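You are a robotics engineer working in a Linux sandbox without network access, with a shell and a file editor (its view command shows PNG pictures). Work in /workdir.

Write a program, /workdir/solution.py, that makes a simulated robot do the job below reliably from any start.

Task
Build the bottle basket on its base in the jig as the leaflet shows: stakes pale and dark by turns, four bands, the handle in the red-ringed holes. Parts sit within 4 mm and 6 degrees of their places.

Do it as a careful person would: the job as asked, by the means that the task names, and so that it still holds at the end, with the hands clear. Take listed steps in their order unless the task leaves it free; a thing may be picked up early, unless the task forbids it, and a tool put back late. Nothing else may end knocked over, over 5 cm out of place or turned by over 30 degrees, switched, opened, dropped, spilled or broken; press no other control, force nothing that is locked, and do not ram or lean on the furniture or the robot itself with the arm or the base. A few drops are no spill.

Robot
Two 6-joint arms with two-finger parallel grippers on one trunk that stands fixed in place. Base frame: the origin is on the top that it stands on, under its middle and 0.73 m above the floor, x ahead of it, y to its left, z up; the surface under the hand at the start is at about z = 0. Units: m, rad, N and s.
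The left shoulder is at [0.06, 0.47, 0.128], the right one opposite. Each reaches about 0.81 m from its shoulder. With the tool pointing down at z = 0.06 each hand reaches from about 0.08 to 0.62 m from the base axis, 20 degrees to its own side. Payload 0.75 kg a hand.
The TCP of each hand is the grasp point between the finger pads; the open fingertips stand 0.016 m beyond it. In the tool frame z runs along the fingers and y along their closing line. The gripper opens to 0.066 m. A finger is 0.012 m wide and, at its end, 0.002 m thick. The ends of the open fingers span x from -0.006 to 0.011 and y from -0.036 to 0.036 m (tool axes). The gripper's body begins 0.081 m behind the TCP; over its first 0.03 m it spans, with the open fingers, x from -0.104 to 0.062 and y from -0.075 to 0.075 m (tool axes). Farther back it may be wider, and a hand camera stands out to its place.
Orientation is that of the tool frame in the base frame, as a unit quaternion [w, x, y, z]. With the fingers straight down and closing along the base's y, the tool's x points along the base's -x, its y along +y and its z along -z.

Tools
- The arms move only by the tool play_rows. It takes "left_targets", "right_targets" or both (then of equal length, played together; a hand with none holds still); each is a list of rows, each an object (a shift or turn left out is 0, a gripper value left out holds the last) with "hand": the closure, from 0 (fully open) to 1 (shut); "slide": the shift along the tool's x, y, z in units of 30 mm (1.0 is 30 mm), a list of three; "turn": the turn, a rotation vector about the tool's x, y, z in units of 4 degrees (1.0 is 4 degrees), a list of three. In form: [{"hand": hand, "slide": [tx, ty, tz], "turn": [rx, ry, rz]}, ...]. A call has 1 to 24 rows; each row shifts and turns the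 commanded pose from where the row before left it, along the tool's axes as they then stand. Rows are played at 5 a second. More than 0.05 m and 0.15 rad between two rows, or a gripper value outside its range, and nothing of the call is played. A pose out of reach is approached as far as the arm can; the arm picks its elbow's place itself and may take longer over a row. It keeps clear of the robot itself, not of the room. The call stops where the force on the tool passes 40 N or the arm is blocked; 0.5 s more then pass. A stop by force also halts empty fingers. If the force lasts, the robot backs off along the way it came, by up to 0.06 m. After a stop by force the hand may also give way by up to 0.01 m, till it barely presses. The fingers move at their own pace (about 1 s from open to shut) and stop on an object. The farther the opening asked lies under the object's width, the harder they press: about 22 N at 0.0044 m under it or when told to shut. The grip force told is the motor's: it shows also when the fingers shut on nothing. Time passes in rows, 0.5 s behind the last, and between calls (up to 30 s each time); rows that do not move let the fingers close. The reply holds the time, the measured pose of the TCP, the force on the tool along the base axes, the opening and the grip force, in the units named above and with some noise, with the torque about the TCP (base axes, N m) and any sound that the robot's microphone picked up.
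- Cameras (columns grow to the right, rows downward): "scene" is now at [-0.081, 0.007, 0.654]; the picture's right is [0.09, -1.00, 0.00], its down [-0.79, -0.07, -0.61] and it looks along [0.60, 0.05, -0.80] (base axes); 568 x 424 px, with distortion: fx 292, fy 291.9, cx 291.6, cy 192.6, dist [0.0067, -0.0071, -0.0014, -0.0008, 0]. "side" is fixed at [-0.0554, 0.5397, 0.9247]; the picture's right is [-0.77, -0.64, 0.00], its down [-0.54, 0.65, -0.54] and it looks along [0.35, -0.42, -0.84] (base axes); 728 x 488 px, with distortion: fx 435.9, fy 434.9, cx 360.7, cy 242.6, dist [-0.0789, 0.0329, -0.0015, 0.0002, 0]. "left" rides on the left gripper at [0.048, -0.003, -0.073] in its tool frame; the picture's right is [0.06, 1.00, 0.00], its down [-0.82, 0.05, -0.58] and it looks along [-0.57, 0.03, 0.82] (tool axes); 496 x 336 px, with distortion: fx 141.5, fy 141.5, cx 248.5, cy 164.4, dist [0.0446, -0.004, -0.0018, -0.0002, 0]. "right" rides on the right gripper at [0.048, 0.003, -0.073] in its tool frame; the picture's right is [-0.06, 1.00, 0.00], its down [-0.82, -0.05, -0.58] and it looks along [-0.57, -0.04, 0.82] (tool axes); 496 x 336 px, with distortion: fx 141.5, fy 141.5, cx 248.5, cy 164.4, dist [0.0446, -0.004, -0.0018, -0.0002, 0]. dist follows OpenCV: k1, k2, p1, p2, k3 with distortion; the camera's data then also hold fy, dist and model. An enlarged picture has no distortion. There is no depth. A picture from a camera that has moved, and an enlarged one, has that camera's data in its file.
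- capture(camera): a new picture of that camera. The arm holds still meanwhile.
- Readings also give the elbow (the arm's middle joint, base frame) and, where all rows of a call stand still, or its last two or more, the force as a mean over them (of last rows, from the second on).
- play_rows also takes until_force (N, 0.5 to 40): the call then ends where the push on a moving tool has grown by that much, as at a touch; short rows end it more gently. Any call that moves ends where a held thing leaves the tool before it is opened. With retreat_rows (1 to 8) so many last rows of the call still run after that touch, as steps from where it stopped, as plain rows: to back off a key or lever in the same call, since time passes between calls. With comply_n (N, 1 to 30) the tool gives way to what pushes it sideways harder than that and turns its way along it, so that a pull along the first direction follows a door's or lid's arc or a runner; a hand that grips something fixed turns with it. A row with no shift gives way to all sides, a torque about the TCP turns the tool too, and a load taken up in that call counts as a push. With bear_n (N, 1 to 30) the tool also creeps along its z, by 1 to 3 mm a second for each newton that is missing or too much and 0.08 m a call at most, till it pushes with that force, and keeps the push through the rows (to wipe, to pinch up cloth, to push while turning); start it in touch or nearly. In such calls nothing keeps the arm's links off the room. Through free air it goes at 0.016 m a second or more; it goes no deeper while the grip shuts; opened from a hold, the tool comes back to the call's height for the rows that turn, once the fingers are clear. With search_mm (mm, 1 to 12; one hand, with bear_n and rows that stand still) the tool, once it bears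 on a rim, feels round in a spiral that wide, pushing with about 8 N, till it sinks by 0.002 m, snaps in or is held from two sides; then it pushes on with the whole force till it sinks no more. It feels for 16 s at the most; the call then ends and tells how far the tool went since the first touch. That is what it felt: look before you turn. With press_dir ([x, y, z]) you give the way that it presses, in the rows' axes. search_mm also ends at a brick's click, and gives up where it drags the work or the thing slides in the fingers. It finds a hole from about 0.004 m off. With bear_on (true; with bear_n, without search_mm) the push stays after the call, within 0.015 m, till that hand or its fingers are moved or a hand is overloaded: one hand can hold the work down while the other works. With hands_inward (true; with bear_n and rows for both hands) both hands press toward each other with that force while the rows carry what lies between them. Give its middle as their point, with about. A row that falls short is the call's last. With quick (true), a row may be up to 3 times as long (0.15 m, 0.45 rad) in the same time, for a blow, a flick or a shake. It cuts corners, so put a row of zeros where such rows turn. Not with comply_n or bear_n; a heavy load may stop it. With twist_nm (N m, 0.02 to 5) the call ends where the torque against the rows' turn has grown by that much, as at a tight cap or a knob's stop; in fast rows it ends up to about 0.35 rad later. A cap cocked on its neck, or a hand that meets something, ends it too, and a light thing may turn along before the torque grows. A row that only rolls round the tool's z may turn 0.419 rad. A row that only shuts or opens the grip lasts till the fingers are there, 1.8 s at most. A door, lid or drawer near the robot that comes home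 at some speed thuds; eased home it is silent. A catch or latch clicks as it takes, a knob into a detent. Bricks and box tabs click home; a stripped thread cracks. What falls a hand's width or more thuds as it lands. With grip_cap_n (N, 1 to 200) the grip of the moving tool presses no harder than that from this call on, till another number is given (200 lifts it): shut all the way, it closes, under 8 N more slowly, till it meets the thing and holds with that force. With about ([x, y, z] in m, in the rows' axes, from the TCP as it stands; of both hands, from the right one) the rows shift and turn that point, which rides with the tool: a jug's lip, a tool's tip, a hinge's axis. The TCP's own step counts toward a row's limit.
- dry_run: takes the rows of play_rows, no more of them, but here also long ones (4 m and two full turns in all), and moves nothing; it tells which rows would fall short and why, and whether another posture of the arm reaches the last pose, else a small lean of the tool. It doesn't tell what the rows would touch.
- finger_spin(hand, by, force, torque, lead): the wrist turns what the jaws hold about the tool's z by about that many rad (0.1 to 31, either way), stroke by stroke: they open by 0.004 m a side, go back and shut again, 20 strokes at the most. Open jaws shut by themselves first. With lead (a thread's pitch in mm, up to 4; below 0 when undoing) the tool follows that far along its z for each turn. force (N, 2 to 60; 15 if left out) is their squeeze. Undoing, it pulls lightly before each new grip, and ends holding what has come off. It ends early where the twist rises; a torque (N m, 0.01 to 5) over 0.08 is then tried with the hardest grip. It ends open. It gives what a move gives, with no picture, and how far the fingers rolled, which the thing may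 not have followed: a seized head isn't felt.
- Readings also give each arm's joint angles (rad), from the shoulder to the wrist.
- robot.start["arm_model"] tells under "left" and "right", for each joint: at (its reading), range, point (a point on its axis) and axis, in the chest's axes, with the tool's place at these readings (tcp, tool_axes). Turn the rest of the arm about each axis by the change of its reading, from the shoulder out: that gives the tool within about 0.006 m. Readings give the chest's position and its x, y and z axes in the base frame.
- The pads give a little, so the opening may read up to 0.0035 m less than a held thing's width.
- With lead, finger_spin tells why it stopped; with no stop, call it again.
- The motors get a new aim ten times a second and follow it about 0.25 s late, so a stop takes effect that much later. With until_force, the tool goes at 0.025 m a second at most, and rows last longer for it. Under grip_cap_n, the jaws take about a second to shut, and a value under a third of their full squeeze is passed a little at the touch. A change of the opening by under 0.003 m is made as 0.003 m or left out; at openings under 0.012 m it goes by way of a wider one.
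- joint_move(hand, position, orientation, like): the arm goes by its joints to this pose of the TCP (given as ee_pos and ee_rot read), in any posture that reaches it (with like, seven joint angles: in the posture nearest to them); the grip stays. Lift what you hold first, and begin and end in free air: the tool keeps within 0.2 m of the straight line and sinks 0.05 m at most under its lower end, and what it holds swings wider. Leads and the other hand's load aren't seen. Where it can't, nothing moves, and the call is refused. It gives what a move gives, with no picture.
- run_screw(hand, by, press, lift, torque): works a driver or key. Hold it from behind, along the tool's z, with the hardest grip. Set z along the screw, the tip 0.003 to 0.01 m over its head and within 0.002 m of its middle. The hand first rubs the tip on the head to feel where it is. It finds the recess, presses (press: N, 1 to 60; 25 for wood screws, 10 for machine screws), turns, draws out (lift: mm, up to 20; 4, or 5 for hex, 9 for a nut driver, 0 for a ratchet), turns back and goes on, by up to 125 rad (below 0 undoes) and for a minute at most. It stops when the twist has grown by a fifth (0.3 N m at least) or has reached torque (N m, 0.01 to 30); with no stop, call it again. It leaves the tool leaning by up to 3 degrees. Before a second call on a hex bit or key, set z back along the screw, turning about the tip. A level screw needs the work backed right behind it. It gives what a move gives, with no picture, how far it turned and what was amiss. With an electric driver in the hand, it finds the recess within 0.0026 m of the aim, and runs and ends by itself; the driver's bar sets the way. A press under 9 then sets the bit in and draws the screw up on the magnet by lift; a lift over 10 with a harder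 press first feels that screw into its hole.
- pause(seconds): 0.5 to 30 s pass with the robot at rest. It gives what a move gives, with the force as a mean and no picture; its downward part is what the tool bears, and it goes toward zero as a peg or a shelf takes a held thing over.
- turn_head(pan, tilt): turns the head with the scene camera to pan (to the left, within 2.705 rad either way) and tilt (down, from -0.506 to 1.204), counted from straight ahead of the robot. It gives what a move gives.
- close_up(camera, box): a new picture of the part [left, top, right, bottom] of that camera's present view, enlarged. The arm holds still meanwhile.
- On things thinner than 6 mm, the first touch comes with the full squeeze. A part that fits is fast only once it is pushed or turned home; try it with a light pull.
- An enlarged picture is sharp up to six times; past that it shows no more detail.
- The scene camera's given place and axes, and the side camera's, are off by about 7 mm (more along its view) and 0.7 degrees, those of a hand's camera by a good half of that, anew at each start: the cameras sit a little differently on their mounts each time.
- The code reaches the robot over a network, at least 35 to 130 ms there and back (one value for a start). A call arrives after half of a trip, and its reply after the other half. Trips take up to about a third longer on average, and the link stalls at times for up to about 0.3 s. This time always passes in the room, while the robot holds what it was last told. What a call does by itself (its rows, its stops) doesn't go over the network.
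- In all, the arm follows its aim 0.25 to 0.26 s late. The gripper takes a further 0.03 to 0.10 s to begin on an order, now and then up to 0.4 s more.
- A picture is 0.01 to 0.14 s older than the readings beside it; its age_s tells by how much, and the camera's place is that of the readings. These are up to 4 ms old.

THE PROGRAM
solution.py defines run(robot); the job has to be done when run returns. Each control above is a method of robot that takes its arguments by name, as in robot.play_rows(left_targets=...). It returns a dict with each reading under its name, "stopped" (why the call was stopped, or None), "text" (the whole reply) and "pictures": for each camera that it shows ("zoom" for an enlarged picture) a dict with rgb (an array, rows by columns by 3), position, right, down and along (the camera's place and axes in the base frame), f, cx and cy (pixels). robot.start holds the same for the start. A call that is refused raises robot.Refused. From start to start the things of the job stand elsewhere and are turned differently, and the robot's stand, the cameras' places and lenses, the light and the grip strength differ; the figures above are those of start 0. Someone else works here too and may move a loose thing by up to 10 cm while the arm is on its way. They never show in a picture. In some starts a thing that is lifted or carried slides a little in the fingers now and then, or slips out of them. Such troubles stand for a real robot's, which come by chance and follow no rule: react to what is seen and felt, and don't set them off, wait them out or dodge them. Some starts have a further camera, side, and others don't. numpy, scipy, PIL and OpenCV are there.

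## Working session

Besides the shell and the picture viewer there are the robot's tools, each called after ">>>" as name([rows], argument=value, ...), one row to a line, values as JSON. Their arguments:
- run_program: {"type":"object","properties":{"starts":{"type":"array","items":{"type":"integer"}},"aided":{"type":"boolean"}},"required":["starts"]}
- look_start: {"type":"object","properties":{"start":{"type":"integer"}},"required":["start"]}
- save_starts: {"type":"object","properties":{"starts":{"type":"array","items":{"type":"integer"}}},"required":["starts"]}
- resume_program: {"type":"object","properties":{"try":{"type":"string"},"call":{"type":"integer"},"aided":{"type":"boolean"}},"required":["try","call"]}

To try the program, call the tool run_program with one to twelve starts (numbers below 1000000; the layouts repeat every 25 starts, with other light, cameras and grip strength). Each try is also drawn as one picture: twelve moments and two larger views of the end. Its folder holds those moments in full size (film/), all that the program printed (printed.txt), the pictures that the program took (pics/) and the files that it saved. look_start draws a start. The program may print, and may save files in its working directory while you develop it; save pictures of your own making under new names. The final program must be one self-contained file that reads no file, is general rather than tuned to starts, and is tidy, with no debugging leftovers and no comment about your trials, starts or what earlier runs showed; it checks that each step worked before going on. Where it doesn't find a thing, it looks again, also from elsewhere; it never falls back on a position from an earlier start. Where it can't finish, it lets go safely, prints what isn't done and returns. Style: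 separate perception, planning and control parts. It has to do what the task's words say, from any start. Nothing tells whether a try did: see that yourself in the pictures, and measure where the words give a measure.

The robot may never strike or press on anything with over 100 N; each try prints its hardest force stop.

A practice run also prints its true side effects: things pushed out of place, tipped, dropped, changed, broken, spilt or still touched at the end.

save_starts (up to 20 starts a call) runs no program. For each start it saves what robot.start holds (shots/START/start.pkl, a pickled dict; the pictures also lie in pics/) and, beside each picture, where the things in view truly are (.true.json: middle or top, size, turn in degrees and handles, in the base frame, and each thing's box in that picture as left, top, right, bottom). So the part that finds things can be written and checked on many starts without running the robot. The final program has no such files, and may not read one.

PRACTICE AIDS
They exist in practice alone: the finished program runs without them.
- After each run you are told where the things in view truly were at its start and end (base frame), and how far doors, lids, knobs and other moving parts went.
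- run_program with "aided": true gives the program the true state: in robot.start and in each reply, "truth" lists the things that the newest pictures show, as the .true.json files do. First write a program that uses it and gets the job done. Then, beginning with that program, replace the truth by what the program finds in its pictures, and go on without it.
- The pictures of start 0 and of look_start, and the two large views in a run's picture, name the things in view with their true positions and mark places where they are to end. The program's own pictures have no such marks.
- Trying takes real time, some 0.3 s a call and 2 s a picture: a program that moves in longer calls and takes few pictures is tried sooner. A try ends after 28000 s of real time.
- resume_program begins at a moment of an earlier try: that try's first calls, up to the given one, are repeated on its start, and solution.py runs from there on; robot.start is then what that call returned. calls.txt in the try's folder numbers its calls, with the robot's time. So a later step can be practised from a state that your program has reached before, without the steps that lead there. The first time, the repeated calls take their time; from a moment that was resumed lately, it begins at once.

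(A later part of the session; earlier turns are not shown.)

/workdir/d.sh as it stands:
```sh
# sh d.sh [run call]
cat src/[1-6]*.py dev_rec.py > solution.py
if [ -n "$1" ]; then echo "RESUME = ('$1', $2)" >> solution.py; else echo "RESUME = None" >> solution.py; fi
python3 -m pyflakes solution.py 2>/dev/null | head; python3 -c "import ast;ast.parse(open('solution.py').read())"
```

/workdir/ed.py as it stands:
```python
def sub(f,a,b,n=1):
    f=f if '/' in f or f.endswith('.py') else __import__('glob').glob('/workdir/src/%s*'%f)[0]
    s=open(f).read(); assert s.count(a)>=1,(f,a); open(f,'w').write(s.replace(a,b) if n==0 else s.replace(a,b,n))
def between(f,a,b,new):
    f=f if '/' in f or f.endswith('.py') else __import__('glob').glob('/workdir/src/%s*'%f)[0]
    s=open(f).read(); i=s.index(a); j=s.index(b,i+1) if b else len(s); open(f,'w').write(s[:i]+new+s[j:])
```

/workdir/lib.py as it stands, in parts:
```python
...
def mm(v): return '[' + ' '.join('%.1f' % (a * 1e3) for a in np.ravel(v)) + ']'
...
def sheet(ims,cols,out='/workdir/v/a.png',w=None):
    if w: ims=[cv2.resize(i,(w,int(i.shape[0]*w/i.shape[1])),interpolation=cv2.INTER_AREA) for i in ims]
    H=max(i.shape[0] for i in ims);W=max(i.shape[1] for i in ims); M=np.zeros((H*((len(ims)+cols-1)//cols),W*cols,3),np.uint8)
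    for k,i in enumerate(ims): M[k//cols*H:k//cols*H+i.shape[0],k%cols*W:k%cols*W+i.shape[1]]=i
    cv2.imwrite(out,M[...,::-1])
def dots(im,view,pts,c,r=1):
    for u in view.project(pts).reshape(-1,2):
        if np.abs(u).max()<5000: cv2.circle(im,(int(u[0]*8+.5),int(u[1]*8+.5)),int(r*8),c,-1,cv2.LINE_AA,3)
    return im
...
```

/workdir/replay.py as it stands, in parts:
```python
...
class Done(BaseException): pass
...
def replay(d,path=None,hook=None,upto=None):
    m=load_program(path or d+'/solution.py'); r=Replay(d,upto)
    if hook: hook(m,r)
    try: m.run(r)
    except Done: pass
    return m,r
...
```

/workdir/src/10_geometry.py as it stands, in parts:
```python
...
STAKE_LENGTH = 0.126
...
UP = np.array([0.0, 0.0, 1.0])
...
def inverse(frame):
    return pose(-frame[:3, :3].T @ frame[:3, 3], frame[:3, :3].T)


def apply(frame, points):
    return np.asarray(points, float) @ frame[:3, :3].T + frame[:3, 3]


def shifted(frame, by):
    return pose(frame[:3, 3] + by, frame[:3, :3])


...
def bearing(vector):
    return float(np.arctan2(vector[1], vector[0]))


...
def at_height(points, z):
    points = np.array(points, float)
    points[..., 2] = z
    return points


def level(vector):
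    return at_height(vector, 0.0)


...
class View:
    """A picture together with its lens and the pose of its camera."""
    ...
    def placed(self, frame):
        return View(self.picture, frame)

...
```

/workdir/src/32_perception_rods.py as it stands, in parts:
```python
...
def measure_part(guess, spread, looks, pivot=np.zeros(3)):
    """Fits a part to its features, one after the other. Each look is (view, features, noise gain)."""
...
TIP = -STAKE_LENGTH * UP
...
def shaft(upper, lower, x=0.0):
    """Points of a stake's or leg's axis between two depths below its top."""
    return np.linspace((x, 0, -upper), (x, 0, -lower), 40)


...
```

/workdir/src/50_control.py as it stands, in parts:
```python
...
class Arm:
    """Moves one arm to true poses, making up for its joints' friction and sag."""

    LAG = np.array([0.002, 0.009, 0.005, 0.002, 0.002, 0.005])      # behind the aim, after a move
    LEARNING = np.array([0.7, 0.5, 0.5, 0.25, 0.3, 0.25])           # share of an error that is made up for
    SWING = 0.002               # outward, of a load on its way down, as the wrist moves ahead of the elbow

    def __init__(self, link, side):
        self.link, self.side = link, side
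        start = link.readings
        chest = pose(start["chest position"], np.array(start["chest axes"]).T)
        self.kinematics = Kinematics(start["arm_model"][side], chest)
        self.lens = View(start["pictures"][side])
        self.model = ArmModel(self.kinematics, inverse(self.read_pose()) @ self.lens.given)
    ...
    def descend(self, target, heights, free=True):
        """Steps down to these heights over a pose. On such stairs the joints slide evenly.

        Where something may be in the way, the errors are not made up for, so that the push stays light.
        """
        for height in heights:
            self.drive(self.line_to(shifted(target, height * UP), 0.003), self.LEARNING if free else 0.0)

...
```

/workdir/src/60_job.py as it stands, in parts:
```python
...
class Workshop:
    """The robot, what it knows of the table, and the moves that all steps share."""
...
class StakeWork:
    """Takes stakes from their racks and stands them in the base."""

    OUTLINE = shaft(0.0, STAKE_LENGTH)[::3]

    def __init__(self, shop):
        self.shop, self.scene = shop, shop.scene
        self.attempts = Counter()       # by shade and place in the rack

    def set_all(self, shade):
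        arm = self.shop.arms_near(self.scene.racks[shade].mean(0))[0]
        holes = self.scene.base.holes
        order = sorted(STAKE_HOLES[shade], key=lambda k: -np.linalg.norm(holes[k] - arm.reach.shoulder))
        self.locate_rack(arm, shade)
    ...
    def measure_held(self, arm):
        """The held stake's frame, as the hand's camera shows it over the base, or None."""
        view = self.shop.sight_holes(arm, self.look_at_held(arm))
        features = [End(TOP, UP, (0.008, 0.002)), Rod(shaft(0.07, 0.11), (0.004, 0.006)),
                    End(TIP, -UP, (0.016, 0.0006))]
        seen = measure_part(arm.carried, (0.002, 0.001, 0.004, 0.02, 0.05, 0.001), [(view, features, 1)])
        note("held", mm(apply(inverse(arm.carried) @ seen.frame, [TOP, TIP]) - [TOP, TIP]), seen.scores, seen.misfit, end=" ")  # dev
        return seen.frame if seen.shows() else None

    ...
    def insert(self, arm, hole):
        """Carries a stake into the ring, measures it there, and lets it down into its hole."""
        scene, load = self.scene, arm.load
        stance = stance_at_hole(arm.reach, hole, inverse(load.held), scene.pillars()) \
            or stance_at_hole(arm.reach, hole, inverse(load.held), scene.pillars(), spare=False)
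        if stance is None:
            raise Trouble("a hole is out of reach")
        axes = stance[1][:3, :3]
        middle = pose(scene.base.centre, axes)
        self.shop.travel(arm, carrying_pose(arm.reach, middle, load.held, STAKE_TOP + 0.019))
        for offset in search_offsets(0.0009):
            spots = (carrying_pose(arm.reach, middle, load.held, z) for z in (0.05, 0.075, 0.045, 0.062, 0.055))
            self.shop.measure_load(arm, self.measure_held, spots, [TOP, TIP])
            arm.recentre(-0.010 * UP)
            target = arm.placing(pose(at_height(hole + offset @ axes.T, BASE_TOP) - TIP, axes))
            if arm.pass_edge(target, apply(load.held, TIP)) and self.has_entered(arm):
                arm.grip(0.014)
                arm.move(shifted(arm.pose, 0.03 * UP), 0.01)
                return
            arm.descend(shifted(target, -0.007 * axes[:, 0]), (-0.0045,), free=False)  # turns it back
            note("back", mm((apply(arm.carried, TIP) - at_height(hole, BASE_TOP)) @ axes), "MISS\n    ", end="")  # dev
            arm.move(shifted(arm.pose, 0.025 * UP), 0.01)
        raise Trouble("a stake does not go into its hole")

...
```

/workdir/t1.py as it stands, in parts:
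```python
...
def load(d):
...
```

```bash
cd /workdir && cp -r src old/src_v6 && python3 - <<'E'
from ed import *
sub('60',"seen = measure_part(arm.carried, (0.002, 0.001, 0.004, 0.02, 0.05, 0.001), [(view, features, 1)])","seen = measure_part(arm.carried, (0.001, 0.001, 0.004, 0.02, 0.05, 0.001), [(view, features, 1)], self.PIVOT)")
sub('60',"""    OUTLINE = shaft(0.0, STAKE_LENGTH)[::3]
""","""    OUTLINE = shaft(0.0, STAKE_LENGTH)[::3]
    PIVOT = -0.022 * UP         # a stake that is pressed turns about the fingertips
""")
sub('50',"SWING = 0.002 ","SWING = 0.0007")
sub('60',"""        scene, load = self.scene, arm.load
        stance""","""        scene, load, gripped = self.scene, arm.load, arm.load.held
        stance""")
sub('60',"""            arm.descend(shifted(target, -0.007 * axes[:, 0]), (-0.0045,), free=False)  # turns it back
""","""            if apply(inverse(gripped) @ load.held, TIP)[0] < -0.002:        # a push from within turns it back
                arm.descend(shifted(target, -0.007 * axes[:, 0]), (-0.0045,), free=False)
""")
E
grep -n "SWING" src/50_control.py; sh d.sh; cat q33.py; cat q30.py
```

```text
51:    SWING = 0.0007              # outward, of a load on its way down, as the wrist moves ahead of the elbow
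209:        aim = shifted(target, -self.SWING * outward)
from lib import *
f=lambda v:' '.join('%5.1f'%(x*1e3) for x in np.ravel(v))
rows=[]
for fn in sorted(glob.glob('v/st_%s*.pkl'%sys.argv[1])):
    D=pickle.load(open(fn,'rb'))
    for i,d in enumerate(D):
        if d['kind']=='new': hole=d['hole']; n=0; side=d['side']
        if d['kind']=='meas' and d['seen'] is not None and D[i+1]['kind']=='step' and (i+2>=len(D) or D[i+2]['kind']!='meas'):
            S=list(itertools.takewhile(lambda s:s['kind']=='step' and s['free'],D[i+1:]))
            P=list(itertools.takewhile(lambda s:s['kind']=='step' and not s['free'],D[i+1+len(S):]))
            if not P: continue
            ax=P[0]['W'][:3,:3]; err=lambda s:(s['truth']['centre']-apply(s['F'],TIP/2))@ax
            e0=np.mean([err(s) for s in S[-5:]],0); rel=lambda s:(apply(s['F'],TIP)-hole)@ax
            ok=min(s['truth']['foot_top_z'][0] for s in P[:2])<0.0235
            land=np.mean([rel(s)+(err(s)-e0)*(1/0.394,1,1) for s in P[:2]],0)
            if n<2: rows.append((ok,side[0],fn[-6:-4],P[0]['call'],n,rel(S[-1]),rel(P[0]),land,np.hypot(*(hole-(0.06,0.47 if side=='left' else -0.47,0))[:2])))
            n+=1
for r in rows:
    if not r[0]: print(*r[1:5],'r %.2f'%r[8],'hov',f(r[5]),'| s1',f(r[6]),'| land',f(r[7][:2]))
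I=[r for r in rows if r[0]]
for k in (5,6,7): print(np.mean([r[k] for r in I],0)*1e3,np.std([r[k] for r in I],0)*1e3)
print(len(I),len(rows),[(s,np.mean([r[0] for r in rows if r[1]==s])) for s in 'lr'])
import sys,io,contextlib
from replay import *
def one(d):
    out=[]
    def hook(m,r):
        om=m.StakeWork.measure_racked; ol=m.Arm.look; oh=m.StakeWork.measure_held; os_=m.Workshop.sight_holes; oi=m.StakeWork.insert; od=m.Arm.drive; op=m.Arm.pass_edge; opi=m.Arm.pinch
        def truth(s,F):
            c=m.apply(F,m.TIP/2); t=[x for x in s.link.readings.get('truth',[]) if 'stake' in x['name']]
            return min(t,key=lambda p:np.linalg.norm(p['centre']-c)) if t else None
        def look(s,*a,**k): r.view=ol(s,*a,**k); return r.view
        def sh(s,*a,**k): r.view=os_(s,*a,**k); return r.view
        def ins(s,arm,hole): out.append(dict(kind='new',hole=hole,side=arm.side,held=arm.load.held.copy(),middle=arm.model.middle.copy(),call=len(r.log))); oi(s,arm,hole)
        def mh(s,arm):
            x=oh(s,arm); out.append(dict(kind='meas',call=len(r.log),pic=r.view.picture,cam=r.view.frame,guess=arm.carried,seen=x,tool=arm.pose,truth=truth(arm,arm.carried))); return x
        def dr(s,postures,learning=0.25):
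            od(s,postures,learning)
            if s.load is not None and 'stake' in s.load.name: out.append(dict(kind='step',call=len(r.log),F=s.carried,tool=s.pose,W=s.model.tool(postures[-1])@s.load.held,truth=truth(s,s.carried),free=np.any(learning),force=s.reading('contact_force')))
        def stop(s): raise Done()
        m.Arm.look=look; m.BandWork.set_next=stop; m.StakeWork.measure_held=mh; m.Workshop.sight_holes=sh; m.StakeWork.insert=ins; m.Arm.drive=dr
    with contextlib.redirect_stdout(io.StringIO()): replay(d,hook=hook)
    pickle.dump(out,open('v/st_%s.pkl'%d.split('/')[-1],'wb')); return len(out)
if __name__=='__main__':
    from multiprocessing import Pool
    print(Pool(2).map(one,sys.argv[1:],1))
```

>>> run_program(starts=[29,41,30,36,37,42], aided=true)

```text
start 29: the program ran to its end; ended at 1060 s after 944 calls; force stops 0; side effects: none; picture: runs/034_start29/film.png
truly, at the start (base frame, m): pale stake middle [0.4, 0.311, 0.069], turned -90.0 degrees; pale stake middle [0.44, 0.311, 0.069], turned -90.0 degrees; pale stake middle [0.4, 0.277, 0.069], turned -90.0 degrees; pale stake middle [0.44, 0.277, 0.069], turned -90.0 degrees; pale stake middle [0.4, 0.243, 0.069], turned -90.0 degrees; pale stake middle [0.441, 0.242, 0.069], turned -90.0 degrees; pale stake middle [0.399, 0.208, 0.069], turned -90.0 degrees; pale stake middle [0.44, 0.209, 0.069], turned -90.0 degrees; dark stake middle [0.4, -0.091, 0.069], turned -90.0 degrees; dark stake middle [0.44, -0.091, 0.069], turned -90.0 degrees; dark stake middle [0.4, -0.125, 0.069], turned -90.0 degrees; dark stake middle [0.44, -0.125, 0.069], turned -90.0 degrees; dark stake middle [0.4, -0.159, 0.069], turned -90.0 degrees; dark stake middle [0.44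, -0.159, 0.069], turned -90.0 degrees; black woven band middle [0.201, -0.137, 0.012], turned 109.0 degrees; striped woven band middle [0.334, 0.48, 0.012], turned -124.0 degrees
truly, at the end (base frame, m): pale stake middle [0.377, 0.006, 0.073], turned -92.0 degrees; pale stake middle [0.408, 0.082, 0.073], turned -128.0 degrees; pale stake middle [0.409, 0.038, 0.073], turned -72.0 degrees; pale stake middle [0.377, 0.114, 0.073], turned -121.0 degrees; pale stake middle [0.333, 0.006, 0.073], turned -82.0 degrees; pale stake middle [0.301, 0.082, 0.073], turned -93.0 degrees; pale stake middle [0.301, 0.037, 0.073], turned -121.0 degrees; pale stake middle [0.332, 0.113, 0.073], turned -108.0 degrees; dark stake middle [0.396, 0.019, 0.073], turned -81.0 degrees; dark stake middle [0.314, 0.019, 0.073], turned -73.0 degrees; dark stake middle [0.413, 0.06, 0.073], turned -79.0 degrees; dark stake middle [0.298, 0.061, 0.073], turned -73.0 degrees; dark stake middle [0.395, 0.1, 0.073], turned -43.0 degrees; dark stake middle [0.313, 0.101, 0.073], turned -68.0 degrees; black woven band middle [0.353, 0.058, 0.038], turned 50.0 degrees; striped woven band middle [0.356, 0.058, 0.086], turned -120.0 degrees
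Trying again, because the red band was not gripped.
The basket is built.

AGAIN=17 MISS=3 nudge=2 TROUBLE=1 crown=2 calls 944

start 41: the program ran to its end; ended at 633 s after 568 calls; force stops 0; side effects: none; picture: runs/034_start41/film.png
truly, at the start (base frame, m): pale stake middle [0.35, 0.211, 0.069], turned -90.0 degrees; pale stake middle [0.39, 0.211, 0.069], turned -90.0 degrees; pale stake middle [0.35, 0.177, 0.069], turned -90.0 degrees; pale stake middle [0.39, 0.177, 0.069], turned -90.0 degrees; pale stake middle [0.35, 0.143, 0.069], turned -90.0 degrees; pale stake middle [0.391, 0.142, 0.069], turned -90.0 degrees; pale stake middle [0.349, 0.108, 0.069], turned -90.0 degrees; pale stake middle [0.39, 0.109, 0.069], turned -90.0 degrees; dark stake middle [0.35, -0.191, 0.069], turned -90.0 degrees; dark stake middle [0.39, -0.191, 0.069], turned -90.0 degrees; dark stake middle [0.35, -0.225, 0.069], turned -90.0 degrees; dark stake middle [0.39, -0.225, 0.069], turned -90.0 degrees; dark stake middle [0.35, -0.259, 0.069], turned -90.0 degrees; dark stake middle [0.39, -0.259, 0.069], turned -90.0 degrees; black woven band middle [0.088, -0.166, 0.012], turned 111.0 degrees; striped woven band middle [0.242, 0.356, 0.012], turned 122.0 degrees
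truly, at the end (base frame, m): pale stake middle [0.35, 0.211, 0.069], turned -90.0 degrees; pale stake middle [0.359, -0.062, 0.073], turned -81.0 degrees; pale stake middle [0.327, -0.094, 0.073], turned -132.0 degrees; pale stake middle [0.358, -0.018, 0.073], turned -105.0 degrees; pale stake middle [0.283, -0.094, 0.073], turned -78.0 degrees; pale stake middle [0.327, 0.014, 0.073], turned -103.0 degrees; pale stake middle [0.251, -0.062, 0.073], turned -121.0 degrees; pale stake middle [0.252, -0.018, 0.073], turned -80.0 degrees; dark stake middle [0.346, -0.081, 0.073], turned -82.0 degrees; dark stake middle [0.264, -0.081, 0.073], turned -72.0 degrees; dark stake middle [0.365, -0.04, 0.073], turned -80.0 degrees; dark stake middle [0.247, -0.04, 0.073], turned -68.0 degrees; dark stake middle [0.346, 0.001, 0.073], turned -49.0 degrees; dark stake middle [0.264, 0.001, 0.073], turned -65.0 degrees; black woven band middle [0.088, -0.166, 0.012], turned 111.0 degrees; striped woven band middle [0.242, 0.356, 0.012], turned 122.0 degrees
Trying again, because a pale stake could not be gripped.
Trying again, because a pale stake could not be gripped.
Trying again, because a pale stake could not be gripped.
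Stopped because a pale stake could not be gripped. Not done: pale stakes, black band, striped band, striped band, red band, handle, checking the handle.

AGAIN=9 TROUBLE=3 calls 568

start 30: the program ran to its end; ended at 1097 s after 985 calls; force stops 0; side effects: none; picture: runs/034_start30/film.png
truly, at the start (base frame, m): pale stake middle [0.4, 0.311, 0.069], turned -90.0 degrees; pale stake middle [0.44, 0.311, 0.069], turned -90.0 degrees; pale stake middle [0.4, 0.277, 0.069], turned -90.0 degrees; pale stake middle [0.44, 0.277, 0.069], turned -90.0 degrees; pale stake middle [0.4, 0.243, 0.069], turned -90.0 degrees; pale stake middle [0.441, 0.242, 0.069], turned -90.0 degrees; pale stake middle [0.399, 0.208, 0.069], turned -90.0 degrees; pale stake middle [0.44, 0.209, 0.069], turned -90.0 degrees; dark stake middle [0.4, -0.091, 0.069], turned -90.0 degrees; dark stake middle [0.44, -0.091, 0.069], turned -90.0 degrees; dark stake middle [0.4, -0.125, 0.069], turned -90.0 degrees; dark stake middle [0.44, -0.125, 0.069], turned -90.0 degrees; dark stake middle [0.4, -0.159, 0.069], turned -90.0 degrees; dark stake middle [0.44, -0.159, 0.069], turned -90.0 degrees; black woven band middle [0.234, -0.124, 0.012], turned -109.0 degrees; striped woven band middle [0.273, 0.515, 0.012], turned 21.0 degrees
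truly, at the end (base frame, m): pale stake middle [0.376, 0.006, 0.073], turned -129.0 degrees; pale stake middle [0.408, 0.082, 0.073], turned -128.0 degrees; pale stake middle [0.406, 0.038, 0.073], turned -93.0 degrees; pale stake middle [0.377, 0.113, 0.073], turned -123.0 degrees; pale stake middle [0.332, 0.006, 0.073], turned -108.0 degrees; pale stake middle [0.302, 0.081, 0.073], turned -91.0 degrees; pale stake middle [0.301, 0.038, 0.073], turned -120.0 degrees; pale stake middle [0.332, 0.113, 0.073], turned -108.0 degrees; dark stake middle [0.395, 0.018, 0.073], turned -80.0 degrees; dark stake middle [0.313, 0.019, 0.073], turned -72.0 degrees; dark stake middle [0.413, 0.06, 0.073], turned -105.0 degrees; dark stake middle [0.298, 0.059, 0.073], turned -68.0 degrees; dark stake middle [0.395, 0.101, 0.073], turned -40.0 degrees; dark stake middle [0.314, 0.101, 0.073], turned -65.0 degrees; black woven band middle [0.354, 0.058, 0.038], turned -166.0 degrees; striped woven band middle [0.356, 0.06, 0.086], turned 77.0 degrees
The basket is built.

AGAIN=13 nudge=1 crown=11 calls 985

start 36: the program ran to its end; ended at 999 s after 866 calls; force stops 0; side effects: none; picture: runs/034_start36/film.png
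truly, at the start (base frame, m): pale stake middle [0.4, 0.311, 0.069], turned -90.0 degrees; pale stake middle [0.44, 0.311, 0.069], turned -90.0 degrees; pale stake middle [0.4, 0.277, 0.069], turned -90.0 degrees; pale stake middle [0.44, 0.277, 0.069], turned -90.0 degrees; pale stake middle [0.4, 0.243, 0.069], turned -90.0 degrees; pale stake middle [0.441, 0.242, 0.069], turned -90.0 degrees; pale stake middle [0.399, 0.208, 0.069], turned -90.0 degrees; pale stake middle [0.44, 0.209, 0.069], turned -90.0 degrees; dark stake middle [0.4, -0.091, 0.069], turned -90.0 degrees; dark stake middle [0.44, -0.091, 0.069], turned -90.0 degrees; dark stake middle [0.4, -0.125, 0.069], turned -90.0 degrees; dark stake middle [0.44, -0.125, 0.069], turned -90.0 degrees; dark stake middle [0.4, -0.159, 0.069], turned -90.0 degrees; dark stake middle [0.44, -0.159, 0.069], turned -90.0 degrees; black woven band middle [0.157, -0.08, 0.012], turned 19.0 degrees; striped woven band middle [0.341, 0.499, 0.012], turned -11.0 degrees
truly, at the end (base frame, m): pale stake middle [0.377, 0.006, 0.073], turned -129.0 degrees; pale stake middle [0.408, 0.082, 0.073], turned -131.0 degrees; pale stake middle [0.409, 0.038, 0.073], turned -97.0 degrees; pale stake middle [0.302, 0.04, 0.073], turned -142.0 degrees; pale stake middle [0.333, 0.006, 0.073], turned -106.0 degrees; pale stake middle [0.301, 0.082, 0.073], turned -88.0 degrees; pale stake middle [0.377, 0.113, 0.073], turned -94.0 degrees; pale stake middle [0.333, 0.113, 0.073], turned -100.0 degrees; dark stake middle [0.396, 0.019, 0.073], turned -81.0 degrees; dark stake middle [0.314, 0.019, 0.073], turned -72.0 degrees; dark stake middle [0.413, 0.06, 0.073], turned -78.0 degrees; dark stake middle [0.298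, 0.062, 0.073], turned -70.0 degrees; dark stake middle [0.396, 0.101, 0.073], turned -44.0 degrees; dark stake middle [0.314, 0.101, 0.073], turned -68.0 degrees; black woven band middle [0.354, 0.059, 0.038], turned -50.0 degrees; striped woven band middle [0.356, 0.06, 0.086], turned 1.0 degrees
The basket is built.

AGAIN=11 MISS=1 nudge=2 crown=2 calls 866

start 37: the program ran to its end; ended at 1141 s after 1032 calls; force stops 0; side effects: none; picture: runs/034_start37/film.png
truly, at the start (base frame, m): pale stake middle [0.4, 0.311, 0.069], turned -90.0 degrees; pale stake middle [0.44, 0.311, 0.069], turned -90.0 degrees; pale stake middle [0.4, 0.277, 0.069], turned -90.0 degrees; pale stake middle [0.44, 0.277, 0.069], turned -90.0 degrees; pale stake middle [0.4, 0.243, 0.069], turned -90.0 degrees; pale stake middle [0.441, 0.242, 0.069], turned -90.0 degrees; pale stake middle [0.399, 0.208, 0.069], turned -90.0 degrees; pale stake middle [0.44, 0.209, 0.069], turned -90.0 degrees; dark stake middle [0.4, -0.091, 0.069], turned -90.0 degrees; dark stake middle [0.44, -0.091, 0.069], turned -90.0 degrees; dark stake middle [0.4, -0.125, 0.069], turned -90.0 degrees; dark stake middle [0.44, -0.125, 0.069], turned -90.0 degrees; dark stake middle [0.4, -0.159, 0.069], turned -90.0 degrees; dark stake middle [0.44, -0.159, 0.069], turned -90.0 degrees; black woven band middle [0.148, -0.061, 0.012], turned -113.0 degrees; striped woven band middle [0.354, 0.453, 0.012], turned 150.0 degrees
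truly, at the end (base frame, m): pale stake middle [0.377, 0.006, 0.073], turned -128.0 degrees; pale stake middle [0.408, 0.082, 0.073], turned -131.0 degrees; pale stake middle [0.409, 0.038, 0.073], turned -84.0 degrees; pale stake middle [0.377, 0.114, 0.073], turned -123.0 degrees; pale stake middle [0.333, 0.006, 0.073], turned -82.0 degrees; pale stake middle [0.303, 0.08, 0.073], turned -96.0 degrees; pale stake middle [0.301, 0.038, 0.073], turned -119.0 degrees; pale stake middle [0.333, 0.113, 0.073], turned -103.0 degrees; dark stake middle [0.396, 0.019, 0.073], turned -80.0 degrees; dark stake middle [0.314, 0.019, 0.073], turned -72.0 degrees; dark stake middle [0.413, 0.06, 0.073], turned -107.0 degrees; dark stake middle [0.297, 0.06, 0.073], turned -68.0 degrees; dark stake middle [0.396, 0.101, 0.073], turned -42.0 degrees; dark stake middle [0.314, 0.101, 0.073], turned -67.0 degrees; black woven band middle [0.356, 0.06, 0.038], turned 177.0 degrees; striped woven band middle [0.354, 0.059, 0.086], turned 157.0 degrees
The basket is built.

AGAIN=16 MISS=1 nudge=1 crown=8 calls 1032

start 42: the program ran to its end; ended at 939 s after 823 calls; force stops 0; side effects: none; picture: runs/034_start42/film.png
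truly, at the start (base frame, m): pale stake middle [0.4, 0.311, 0.069], turned -90.0 degrees; pale stake middle [0.44, 0.311, 0.069], turned -90.0 degrees; pale stake middle [0.4, 0.277, 0.069], turned -90.0 degrees; pale stake middle [0.44, 0.277, 0.069], turned -90.0 degrees; pale stake middle [0.4, 0.243, 0.069], turned -90.0 degrees; pale stake middle [0.441, 0.242, 0.069], turned -90.0 degrees; pale stake middle [0.399, 0.208, 0.069], turned -90.0 degrees; pale stake middle [0.44, 0.209, 0.069], turned -90.0 degrees; dark stake middle [0.4, -0.091, 0.069], turned -90.0 degrees; dark stake middle [0.44, -0.091, 0.069], turned -90.0 degrees; dark stake middle [0.4, -0.125, 0.069], turned -90.0 degrees; dark stake middle [0.44, -0.125, 0.069], turned -90.0 degrees; dark stake middle [0.4, -0.159, 0.069], turned -90.0 degrees; dark stake middle [0.44, -0.159, 0.069], turned -90.0 degrees; black woven band middle [0.176, -0.115, 0.012], turned -160.0 degrees; striped woven band middle [0.349, 0.423, 0.012], turned -174.0 degrees
truly, at the end (base frame, m): pale stake middle [0.376, 0.008, 0.073], turned -93.0 degrees; pale stake middle [0.409, 0.082, 0.073], turned -128.0 degrees; pale stake middle [0.408, 0.039, 0.073], turned -69.0 degrees; pale stake middle [0.377, 0.113, 0.073], turned -125.0 degrees; pale stake middle [0.333, 0.008, 0.073], turned -81.0 degrees; pale stake middle [0.304, 0.082, 0.073], turned -93.0 degrees; pale stake middle [0.302, 0.04, 0.073], turned -121.0 degrees; pale stake middle [0.333, 0.113, 0.073], turned -99.0 degrees; dark stake middle [0.395, 0.021, 0.073], turned -85.0 degrees; dark stake middle [0.315, 0.021, 0.073], turned -74.0 degrees; dark stake middle [0.413, 0.06, 0.073], turned -107.0 degrees; dark stake middle [0.297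, 0.06, 0.073], turned -70.0 degrees; dark stake middle [0.396, 0.101, 0.073], turned -42.0 degrees; dark stake middle [0.314, 0.101, 0.073], turned -67.0 degrees; black woven band middle [0.354, 0.059, 0.038], turned 137.0 degrees; striped woven band middle [0.355, 0.061, 0.086], turned -170.0 degrees
The basket is built.

AGAIN=10 nudge=4 calls 823
```

```bash
cd /workdir && grep -n "TROUBLE" -B2 runs/034_start41/notes.txt | cut -c1-420; echo; grep -n "TROUBLE" -B2 -A2 runs/034_start29/notes.txt | cut -c1-500; cat pk.py; cat replay.py
```

```text
18-rack pale [6.0 -2.0 0.0] 0.61
19-
20:282 pale 9 racked [12.0 0.0 0.0] [0.18 0.19] 0.00 racked [-12.0 -0.0 0.0] [0.20 0.27] 0.00 racked [12.0 0.0 0.0] [0.17 0.21] 0.00 TROUBLE 292 a pale stake could not be gripped
--
27-465 pale 15 racked [-4.1 -0.3 0.2] [0.51 0.57] 1.02 op 5.80 (1 0.1) held [0.1 -0.1 -0.2 -0.8 -0.1 -0.2] [0.69 0.71 0.60] 0.79 lu 497 [-0.3 1.1 6.9] [-0.1 1.1 -2.4] [0.0 0.5 -7.5] slid [0.2] [0.62] 
28-503 pale 3 racked [-2.3 3.1 0.1] [0.51 0.61] 1.05 op 5.80 (1 0.3) held [-0.4 -0.1 0.2 2.3 -0.1 0.3] [0.59 0.56 0.59] 0.51 AGAIN (1 0.5) held [-0.4 -0.0 0.2 2.2 -0.2 0.2] [0.65 0.59 0.61] 0.52 lu 528 [0.3 0.1 6.5] [0.1 0.4 -2.7] [-0.7 0.3 -7.8] slid [0.0] [0.61] 
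29:534 pale 1 racked [-12.0 0.0 0.0] [0.17 -0.01] 0.00 racked [-12.0 0.0 0.0] [0.17 0.15] 0.00 racked [0.0 0.0 0.0] [-0.01 0.00] 0.00 TROUBLE 544 a pale stake could not be gripped
30-
31:545 pale 1 racked [-12.0 0.0 0.0] [0.15 0.07] 0.00 racked [-12.0 0.0 0.0] [0.16 0.15] 0.00 racked [0.0 0.0 0.0] [0.00 0.08] 0.00 TROUBLE 555 a pale stake could not be gripped

48-775 red 
49-tops 4[-0.3 2.4]
50:[('red', '[123.5 164.8]')] left lying [-0.0 0.7 1.8] 0.69 op 0.00 TROUBLE 791 the red band was not gripped
51-
52-793 red 
# python3 pk.py run lo hi [cols] [w] : pictures taken in calls lo..hi (several ranges allowed: run:lo:hi ...)
import sys
from lib import *
ims=[]
for a in sys.argv[3:]:
    d,lo,hi=a.split(':'); start,log=load_run('runs/'+d)
    for i in range(int(lo),min(int(hi)+1,len(log))):
        if log[i][0] in('close_up','capture'):
            for c,p in log[i][2].get('pictures',{}).items(): ims.append(label(p['rgb'].copy(),'%s %d'%(d[-7:],i)))
print(len(ims)); sheet(ims,int(sys.argv[1]),w=int(sys.argv[2]))
import pickle,glob,cv2,sys,numpy as np
class Refused(Exception): pass
class Done(BaseException): pass
class Replay:
    replaying=True; Refused=Refused
    def __init__(s,d,upto=None):
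        s.start,s.all=pickle.load(open(d+'/rec.pkl','rb')); s.log=[]; s.upto=upto or len(s.all)
        s.files=[f for f in sorted(glob.glob(d+'/pics/*.png'),key=lambda f:(int(f.split('/')[-1].split('_')[0]),f)) if not f.split('/')[-1].startswith('000')]
        s.index={}; k=0
        for i,(n,a,r) in enumerate(s.all):
            for c in sorted(r.get('pictures',{})): s.index[i,c]=s.files[k] if k<len(s.files) else None; k+=1
    def reply(s,i):
        n,a,r=s.all[i]; r=dict(r); r['pictures']={c:dict(p,rgb=cv2.imread(s.index[i,c])[:,:,::-1].copy()) for c,p in r.get('pictures',{}).items()}; return r
    def __getattr__(s,name):
        def call(**k):
            i=len(s.log)
            if i>=s.upto: raise Done()
            if s.all[i][0]!=name: print('DIVERGED at',i,name,s.all[i][0]); raise Done()
            s.log.append(s.all[i])
            if 'refused' in s.all[i][2]: raise Refused(s.all[i][2]['refused'])
            return s.reply(i)
        return call
def load_program(path):
    g={'__name__':'sol'}; import types; m=types.ModuleType('sol'); sys.modules['sol']=m; exec(compile(open(path).read(),path,'exec'),m.__dict__); return m
def replay(d,path=None,hook=None,upto=None):
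    m=load_program(path or d+'/solution.py'); r=Replay(d,upto)
    if hook: hook(m,r)
    try: m.run(r)
    except Done: pass
    return m,r
if __name__=='__main__': replay(sys.argv[1],sys.argv[2] if len(sys.argv)>2 else None)
```

```bash
cd /workdir && python3 pk.py 4 420 034_start41:279:291 034_start41:534:544 && sed -n 18,29p runs/034_start41/notes.txt | cut -c1-90; head -12 runs/034_start41/notes.txt | cut -c1-200
```

```text
7
rack pale [6.0 -2.0 0.0] 0.61

282 pale 9 racked [12.0 0.0 0.0] [0.18 0.19] 0.00 racked [-12.0 -0.0 0.0] [0.20 0.27] 0.00

293 pale 9 racked [8.0 -0.0 0.0] [0.10 0.22] 0.00 racked [-8.4 -6.3 0.3] [0.34 0.46] 1.96 
328 pale 11 racked [-15.5 -3.0 -0.2] [0.49 0.65] 1.21 op 5.70 (4 0.1) held [-0.2 -0.1 0.2 
356 pale 7 racked [-2.0 -5.3 0.1] [0.46 0.59] 1.46 op 5.80 (4 0.3) held [-0.3 0.0 0.4 1.7 
391 pale 13 racked [-10.6 -3.1 0.1] [0.57 0.56] 0.86 op 5.80 (3 0.2) held [-0.2 -0.3 0.0 1
434 pale 5 racked [2.1 -4.1 0.1] [0.60 0.59] 1.70 op 5.80 (2 0.3) held [-0.4 0.3 -0.1 2.2 
465 pale 15 racked [-4.1 -0.3 0.2] [0.51 0.57] 1.02 op 5.80 (1 0.1) held [0.1 -0.1 -0.2 -0
503 pale 3 racked [-2.3 3.1 0.1] [0.51 0.61] 1.05 op 5.80 (1 0.3) held [-0.4 -0.1 0.2 2.3 
534 pale 1 racked [-12.0 0.0 0.0] [0.17 -0.01] 0.00 racked [-12.0 0.0 0.0] [0.17 0.15] 0.0
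Base(centre=array([ 0.312, -0.045,  0.026]), angle=1.5707963267948966) (array([-0.1 , -0.67,  0.  ]), array([0.73, 0.59, 0.  ]))
dark [63.0 -185.0 -26.0] 0.99
pale [67.0 200.0 -26.0] 0.69
handle [43.0 -348.0 -26.0] 1.29
(16 0.0) (16 0.0) (16 0.0) (16 1.5) (16 0.0) (15 0.3) (15 0.5) (16 0.4) (13 0.5) (14 0.4) 
 left [4.6 3.8 -0.6 -21.1 -7.0 1.6 6.9 0.7 1.2 1.6 3.2 1.8 4.8 3.3 5.1 -7.2 0.9 0.8 -1.6 -1.2]
(16 0.0) (16 0.0) (16 0.0) (16 0.2) (16 0.5) (16 0.5) (16 0.3) (16 0.4) (14 0.4) (13 0.4) (14 0.2) 
 right [-2.4 -0.7 4.8 9.8 1.8 17.7 -0.1 -3.5 1.1 -1.0 5.3 1.1 1.5 1.6 8.0 -5.2 0.3 -2.8 -4.5 -1.0]
rack dark [-2.0 -2.0 0.0] 0.95

80 dark 14 racked [1.4 0.8 0.1] [0.64 0.56] 0.42 op 5.80 (7 0.1) held [-0.7 0.1 -0.1 4.1 0.6 -0.0] [0.63 0.61 0.60] 0.99 AGAIN (7 0.1) held [-0.7 0.0 -0.0 3.9 0.5 0.1] [0.61 0.63 0.57] 1.31 lu 105 [-0
111 dark 12 racked [4.8 -1.5 -0.2] [0.78 0.62] 0.96 op 5.80 (8 0.2) held [-0.4 -0.2 -0.2 2.1 -0.1 -0.2] [0.66 0.64 0.58] 0.84 AGAIN (8 0.3) held [-0.4 -0.2 -0.1 2.0 -0.2 -0.1] [0.66 0.62 0.57] 1.33 lu
```

View /workdir/v/a.png

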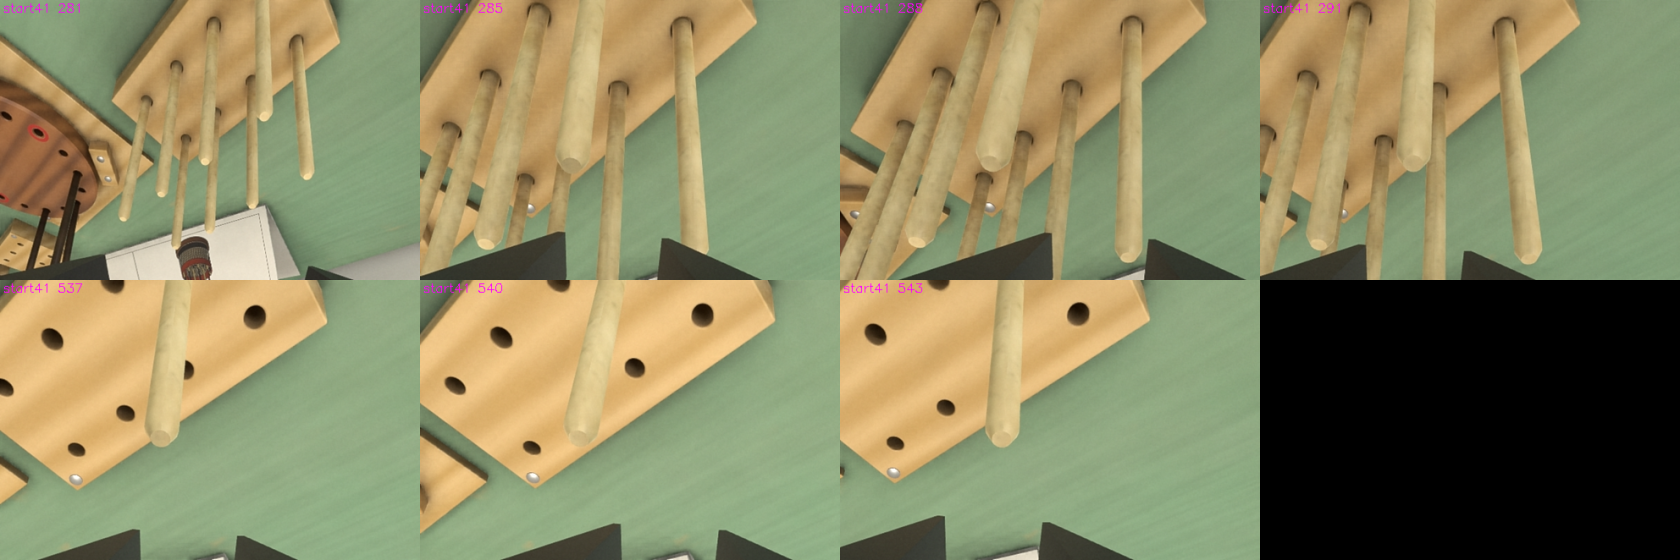

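```bash
cd /workdir && cat lib.py | head -60; cat > q40.py <<'E'
import sys,io,contextlib
from replay import *
def one(d):
    out=[]
    def hook(m,r):
        om=m.match_uprights
        def mu(view,shade,feet,reach,step,angles):
            res=om(view,shade,feet,reach,step,angles)
            if step<0.002 and shade!='handle': out.append(dict(shade=shade,pic=view.picture,cam=view.frame,feet=feet,res=res,reach=reach,base=job[0].scene.base,truth=r.start.get('truth'),call=len(r.log)))
            if shade=='pale' and reach==0.012: raise Done()
            return res
        m.match_uprights=mu
        ow=m.Workshop.__init__
        def wi(s,robot): ow(s,robot); job.append(s)
        m.Workshop.__init__=wi
    job=[]
    with contextlib.redirect_stdout(io.StringIO()): replay(d,hook=hook)
    pickle.dump([dict(o,base=(o['base'].centre,o['base'].angle)) for o in out],open('v/rk_%s.pkl'%d.split('/')[-1],'wb')); return len(out)
if __name__=='__main__':
    from multiprocessing import Pool
    print(Pool(2).map(one,sys.argv[1:],1))
E
ls runs | tail -50 | tr '\n' ' '; time OMP_NUM_THREADS=1 python3 q40.py runs/034_start* runs/033_start* runs/032_start*
```

```text
import glob,pickle,json,time,sys,types,cv2,numpy as np
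_src=''.join(open(f).read() for f in sorted(glob.glob('/workdir/src/[1-5]*.py')))
exec(compile(_src,'src','exec'))
np.set_printoptions(precision=4,suppress=True,linewidth=160)
def mm(v): return '[' + ' '.join('%.1f' % (a * 1e3) for a in np.ravel(v)) + ']'
def shot(s): return pickle.load(open(f'/workdir/shots/{s}/start.pkl','rb'))
def sheet(ims,cols,out='/workdir/v/a.png',w=None):
    if w: ims=[cv2.resize(i,(w,int(i.shape[0]*w/i.shape[1])),interpolation=cv2.INTER_AREA) for i in ims]
    H=max(i.shape[0] for i in ims);W=max(i.shape[1] for i in ims); M=np.zeros((H*((len(ims)+cols-1)//cols),W*cols,3),np.uint8)
    for k,i in enumerate(ims): M[k//cols*H:k//cols*H+i.shape[0],k%cols*W:k%cols*W+i.shape[1]]=i
    cv2.imwrite(out,M[...,::-1])
def dots(im,view,pts,c,r=1):
    for u in view.project(pts).reshape(-1,2):
        if np.abs(u).max()<5000: cv2.circle(im,(int(u[0]*8+.5),int(u[1]*8+.5)),int(r*8),c,-1,cv2.LINE_AA,3)
    return im
def label(im,t): cv2.putText(im,t,(3,14),0,0.5,(255,0,255),1); return im
def load_run(d):
    """Returns the log, with pictures attached."""
    start,log=pickle.load(open(d+'/rec.pkl','rb'))
    files=sorted(glob.glob(d+'/pics/*.png'),key=lambda f:(int(f.split('/')[-1].split('_')[0]),f))
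    slots=[(i,c) for i,(n,a,r) in enumerate(log) for c in sorted(r.get('pictures',{}))]
    for (i,c),f in zip(slots,files[len(files)-len(slots):]): log[i][2]['pictures'][c]['rgb']=cv2.imread(f)[:,:,::-1].copy(); log[i][2]['pictures'][c]['file']=f
    return start,log
def arm_from(st,side):
    class L: readings=st['start']
    a=Arm(L,side); a.model.values,a.model.weight=st['arms'][side][:2]; return a
def hand_view(arm,log,i):
    j=i
    while 'left_ee_pos' not in log[j][2]: j-=1
    arm.link.readings=log[j][2]; arm.joints=arm.read_joints(); v=View(log[i][2]['pictures']['zoom'])
    arm.joints=arm.kinematics.solve(v.given@inverse(arm.model.camera_seat),arm.joints); return v.placed(arm.pose@arm.model.seat())
021_start2 021_start7 021_start8 021_start9 022_start8 023_start8 024_start8 025_start10 025_start8 026_start10 027_start10 027_start2 027_start7 027_start8 028_start10 028_start3 028_start7 028_start8 029_start10 029_start3 029_start7 030_start10 030_start7 030_start8 031_start25 031_start26 031_start28 031_start29 031_start30 031_start31 031_start36 031_start37 031_start38 031_start40 031_start41 031_start42 032_start30 032_start36 033_start29 033_start30 033_start36 033_start37 033_start41 033_start42 034_start29 034_start30 034_start36 034_start37 034_start41 034_start42 [4, 4, 4, 4, 4, 4, 4, 4, 4, 4, 3, 4, 0, 0]
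real	2m39.335s
user	4m58.725s
sys	0m10.660s
```

```bash
cd /workdir && cat > q41.py <<'E'
from lib import *
ims=[]
for fn in sorted(glob.glob('v/rk_*.pkl')):
    D=pickle.load(open(fn,'rb'))
    for d in D:
        T=np.array([t['centre'] for t in d['truth'] if d['shade']+' stake' in t['name']]) if d['truth'] else None
        feet,score=d['res']
        a=bearing(feet[1]-feet[0]); a=(np.degrees(a))%180-90
        e=np.array([level(T[np.linalg.norm(level(T-f),axis=1).argmin()]-f) for f in feet])
        print(fn[5:-4],d['shade'],'head' if d['reach']>0.02 else 'hand','ang %.1f'%a,'score %.2f'%score,'mean',mm(e.mean(0)[:2]),'max dev',mm(np.linalg.norm(e-e.mean(0),axis=1).max()))
        if d['shade']=='pale' and ('start41' in fn or 'start29' in fn):
            v=View(d['pic']).placed(d['cam']); im=d['pic']['rgb'].copy()
            for z in (0.03,0.06,0.09,0.134): dots(im,v,at_height(feet,z),(255,0,0),2)
            ims.append(im)
sheet(ims,4,w=450)
E
python3 q41.py | grep pale
```

```text
033_start29 pale head ang 0.0 score 0.79 mean [-15.0 -0.3] max dev [1.2]
033_start29 pale hand ang -2.0 score 0.58 mean [-12.0 3.8] max dev [2.0]
033_start30 pale head ang 0.0 score 0.77 mean [-2.0 -2.3] max dev [1.2]
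033_start30 pale hand ang -4.0 score 0.61 mean [-2.0 0.7] max dev [3.9]
033_start36 pale head ang 0.0 score 0.80 mean [-1.0 2.7] max dev [1.2]
033_start36 pale hand ang 0.0 score 0.59 mean [1.0 7.8] max dev [1.2]
033_start37 pale head ang 0.0 score 0.78 mean [-2.0 -13.3] max dev [1.2]
033_start37 pale hand ang 0.0 score 0.62 mean [2.0 -7.3] max dev [1.2]
033_start41 pale head ang -3.0 score 0.69 mean [-9.0 4.7] max dev [3.0]
033_start42 pale head ang 0.0 score 0.79 mean [-13.0 -6.3] max dev [1.2]
033_start42 pale hand ang -2.0 score 0.62 mean [-11.0 -3.3] max dev [2.0]
034_start29 pale head ang 0.0 score 0.79 mean [-15.0 -0.3] max dev [1.2]
034_start29 pale hand ang -2.0 score 0.57 mean [-12.0 3.8] max dev [2.0]
034_start30 pale head ang 0.0 score 0.77 mean [-2.0 -2.3] max dev [1.2]
034_start30 pale hand ang -2.0 score 0.62 mean [-1.0 0.7] max dev [2.0]
034_start36 pale head ang 0.0 score 0.80 mean [-1.0 2.7] max dev [1.2]
034_start36 pale hand ang -2.0 score 0.57 mean [1.0 6.8] max dev [2.0]
034_start37 pale head ang 0.0 score 0.78 mean [-1.0 -12.3] max dev [1.2]
034_start37 pale hand ang -4.0 score 0.60 mean [2.0 -10.3] max dev [3.9]
034_start41 pale head ang -3.0 score 0.69 mean [-9.0 4.7] max dev [3.0]
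034_start41 pale hand ang -9.0 score 0.61 mean [-10.0 6.7] max dev [26.9]
034_start42 pale head ang 0.0 score 0.79 mean [-13.0 -6.3] max dev [1.2]
034_start42 pale hand ang -4.0 score 0.63 mean [-12.0 -3.3] max dev [3.9]
```

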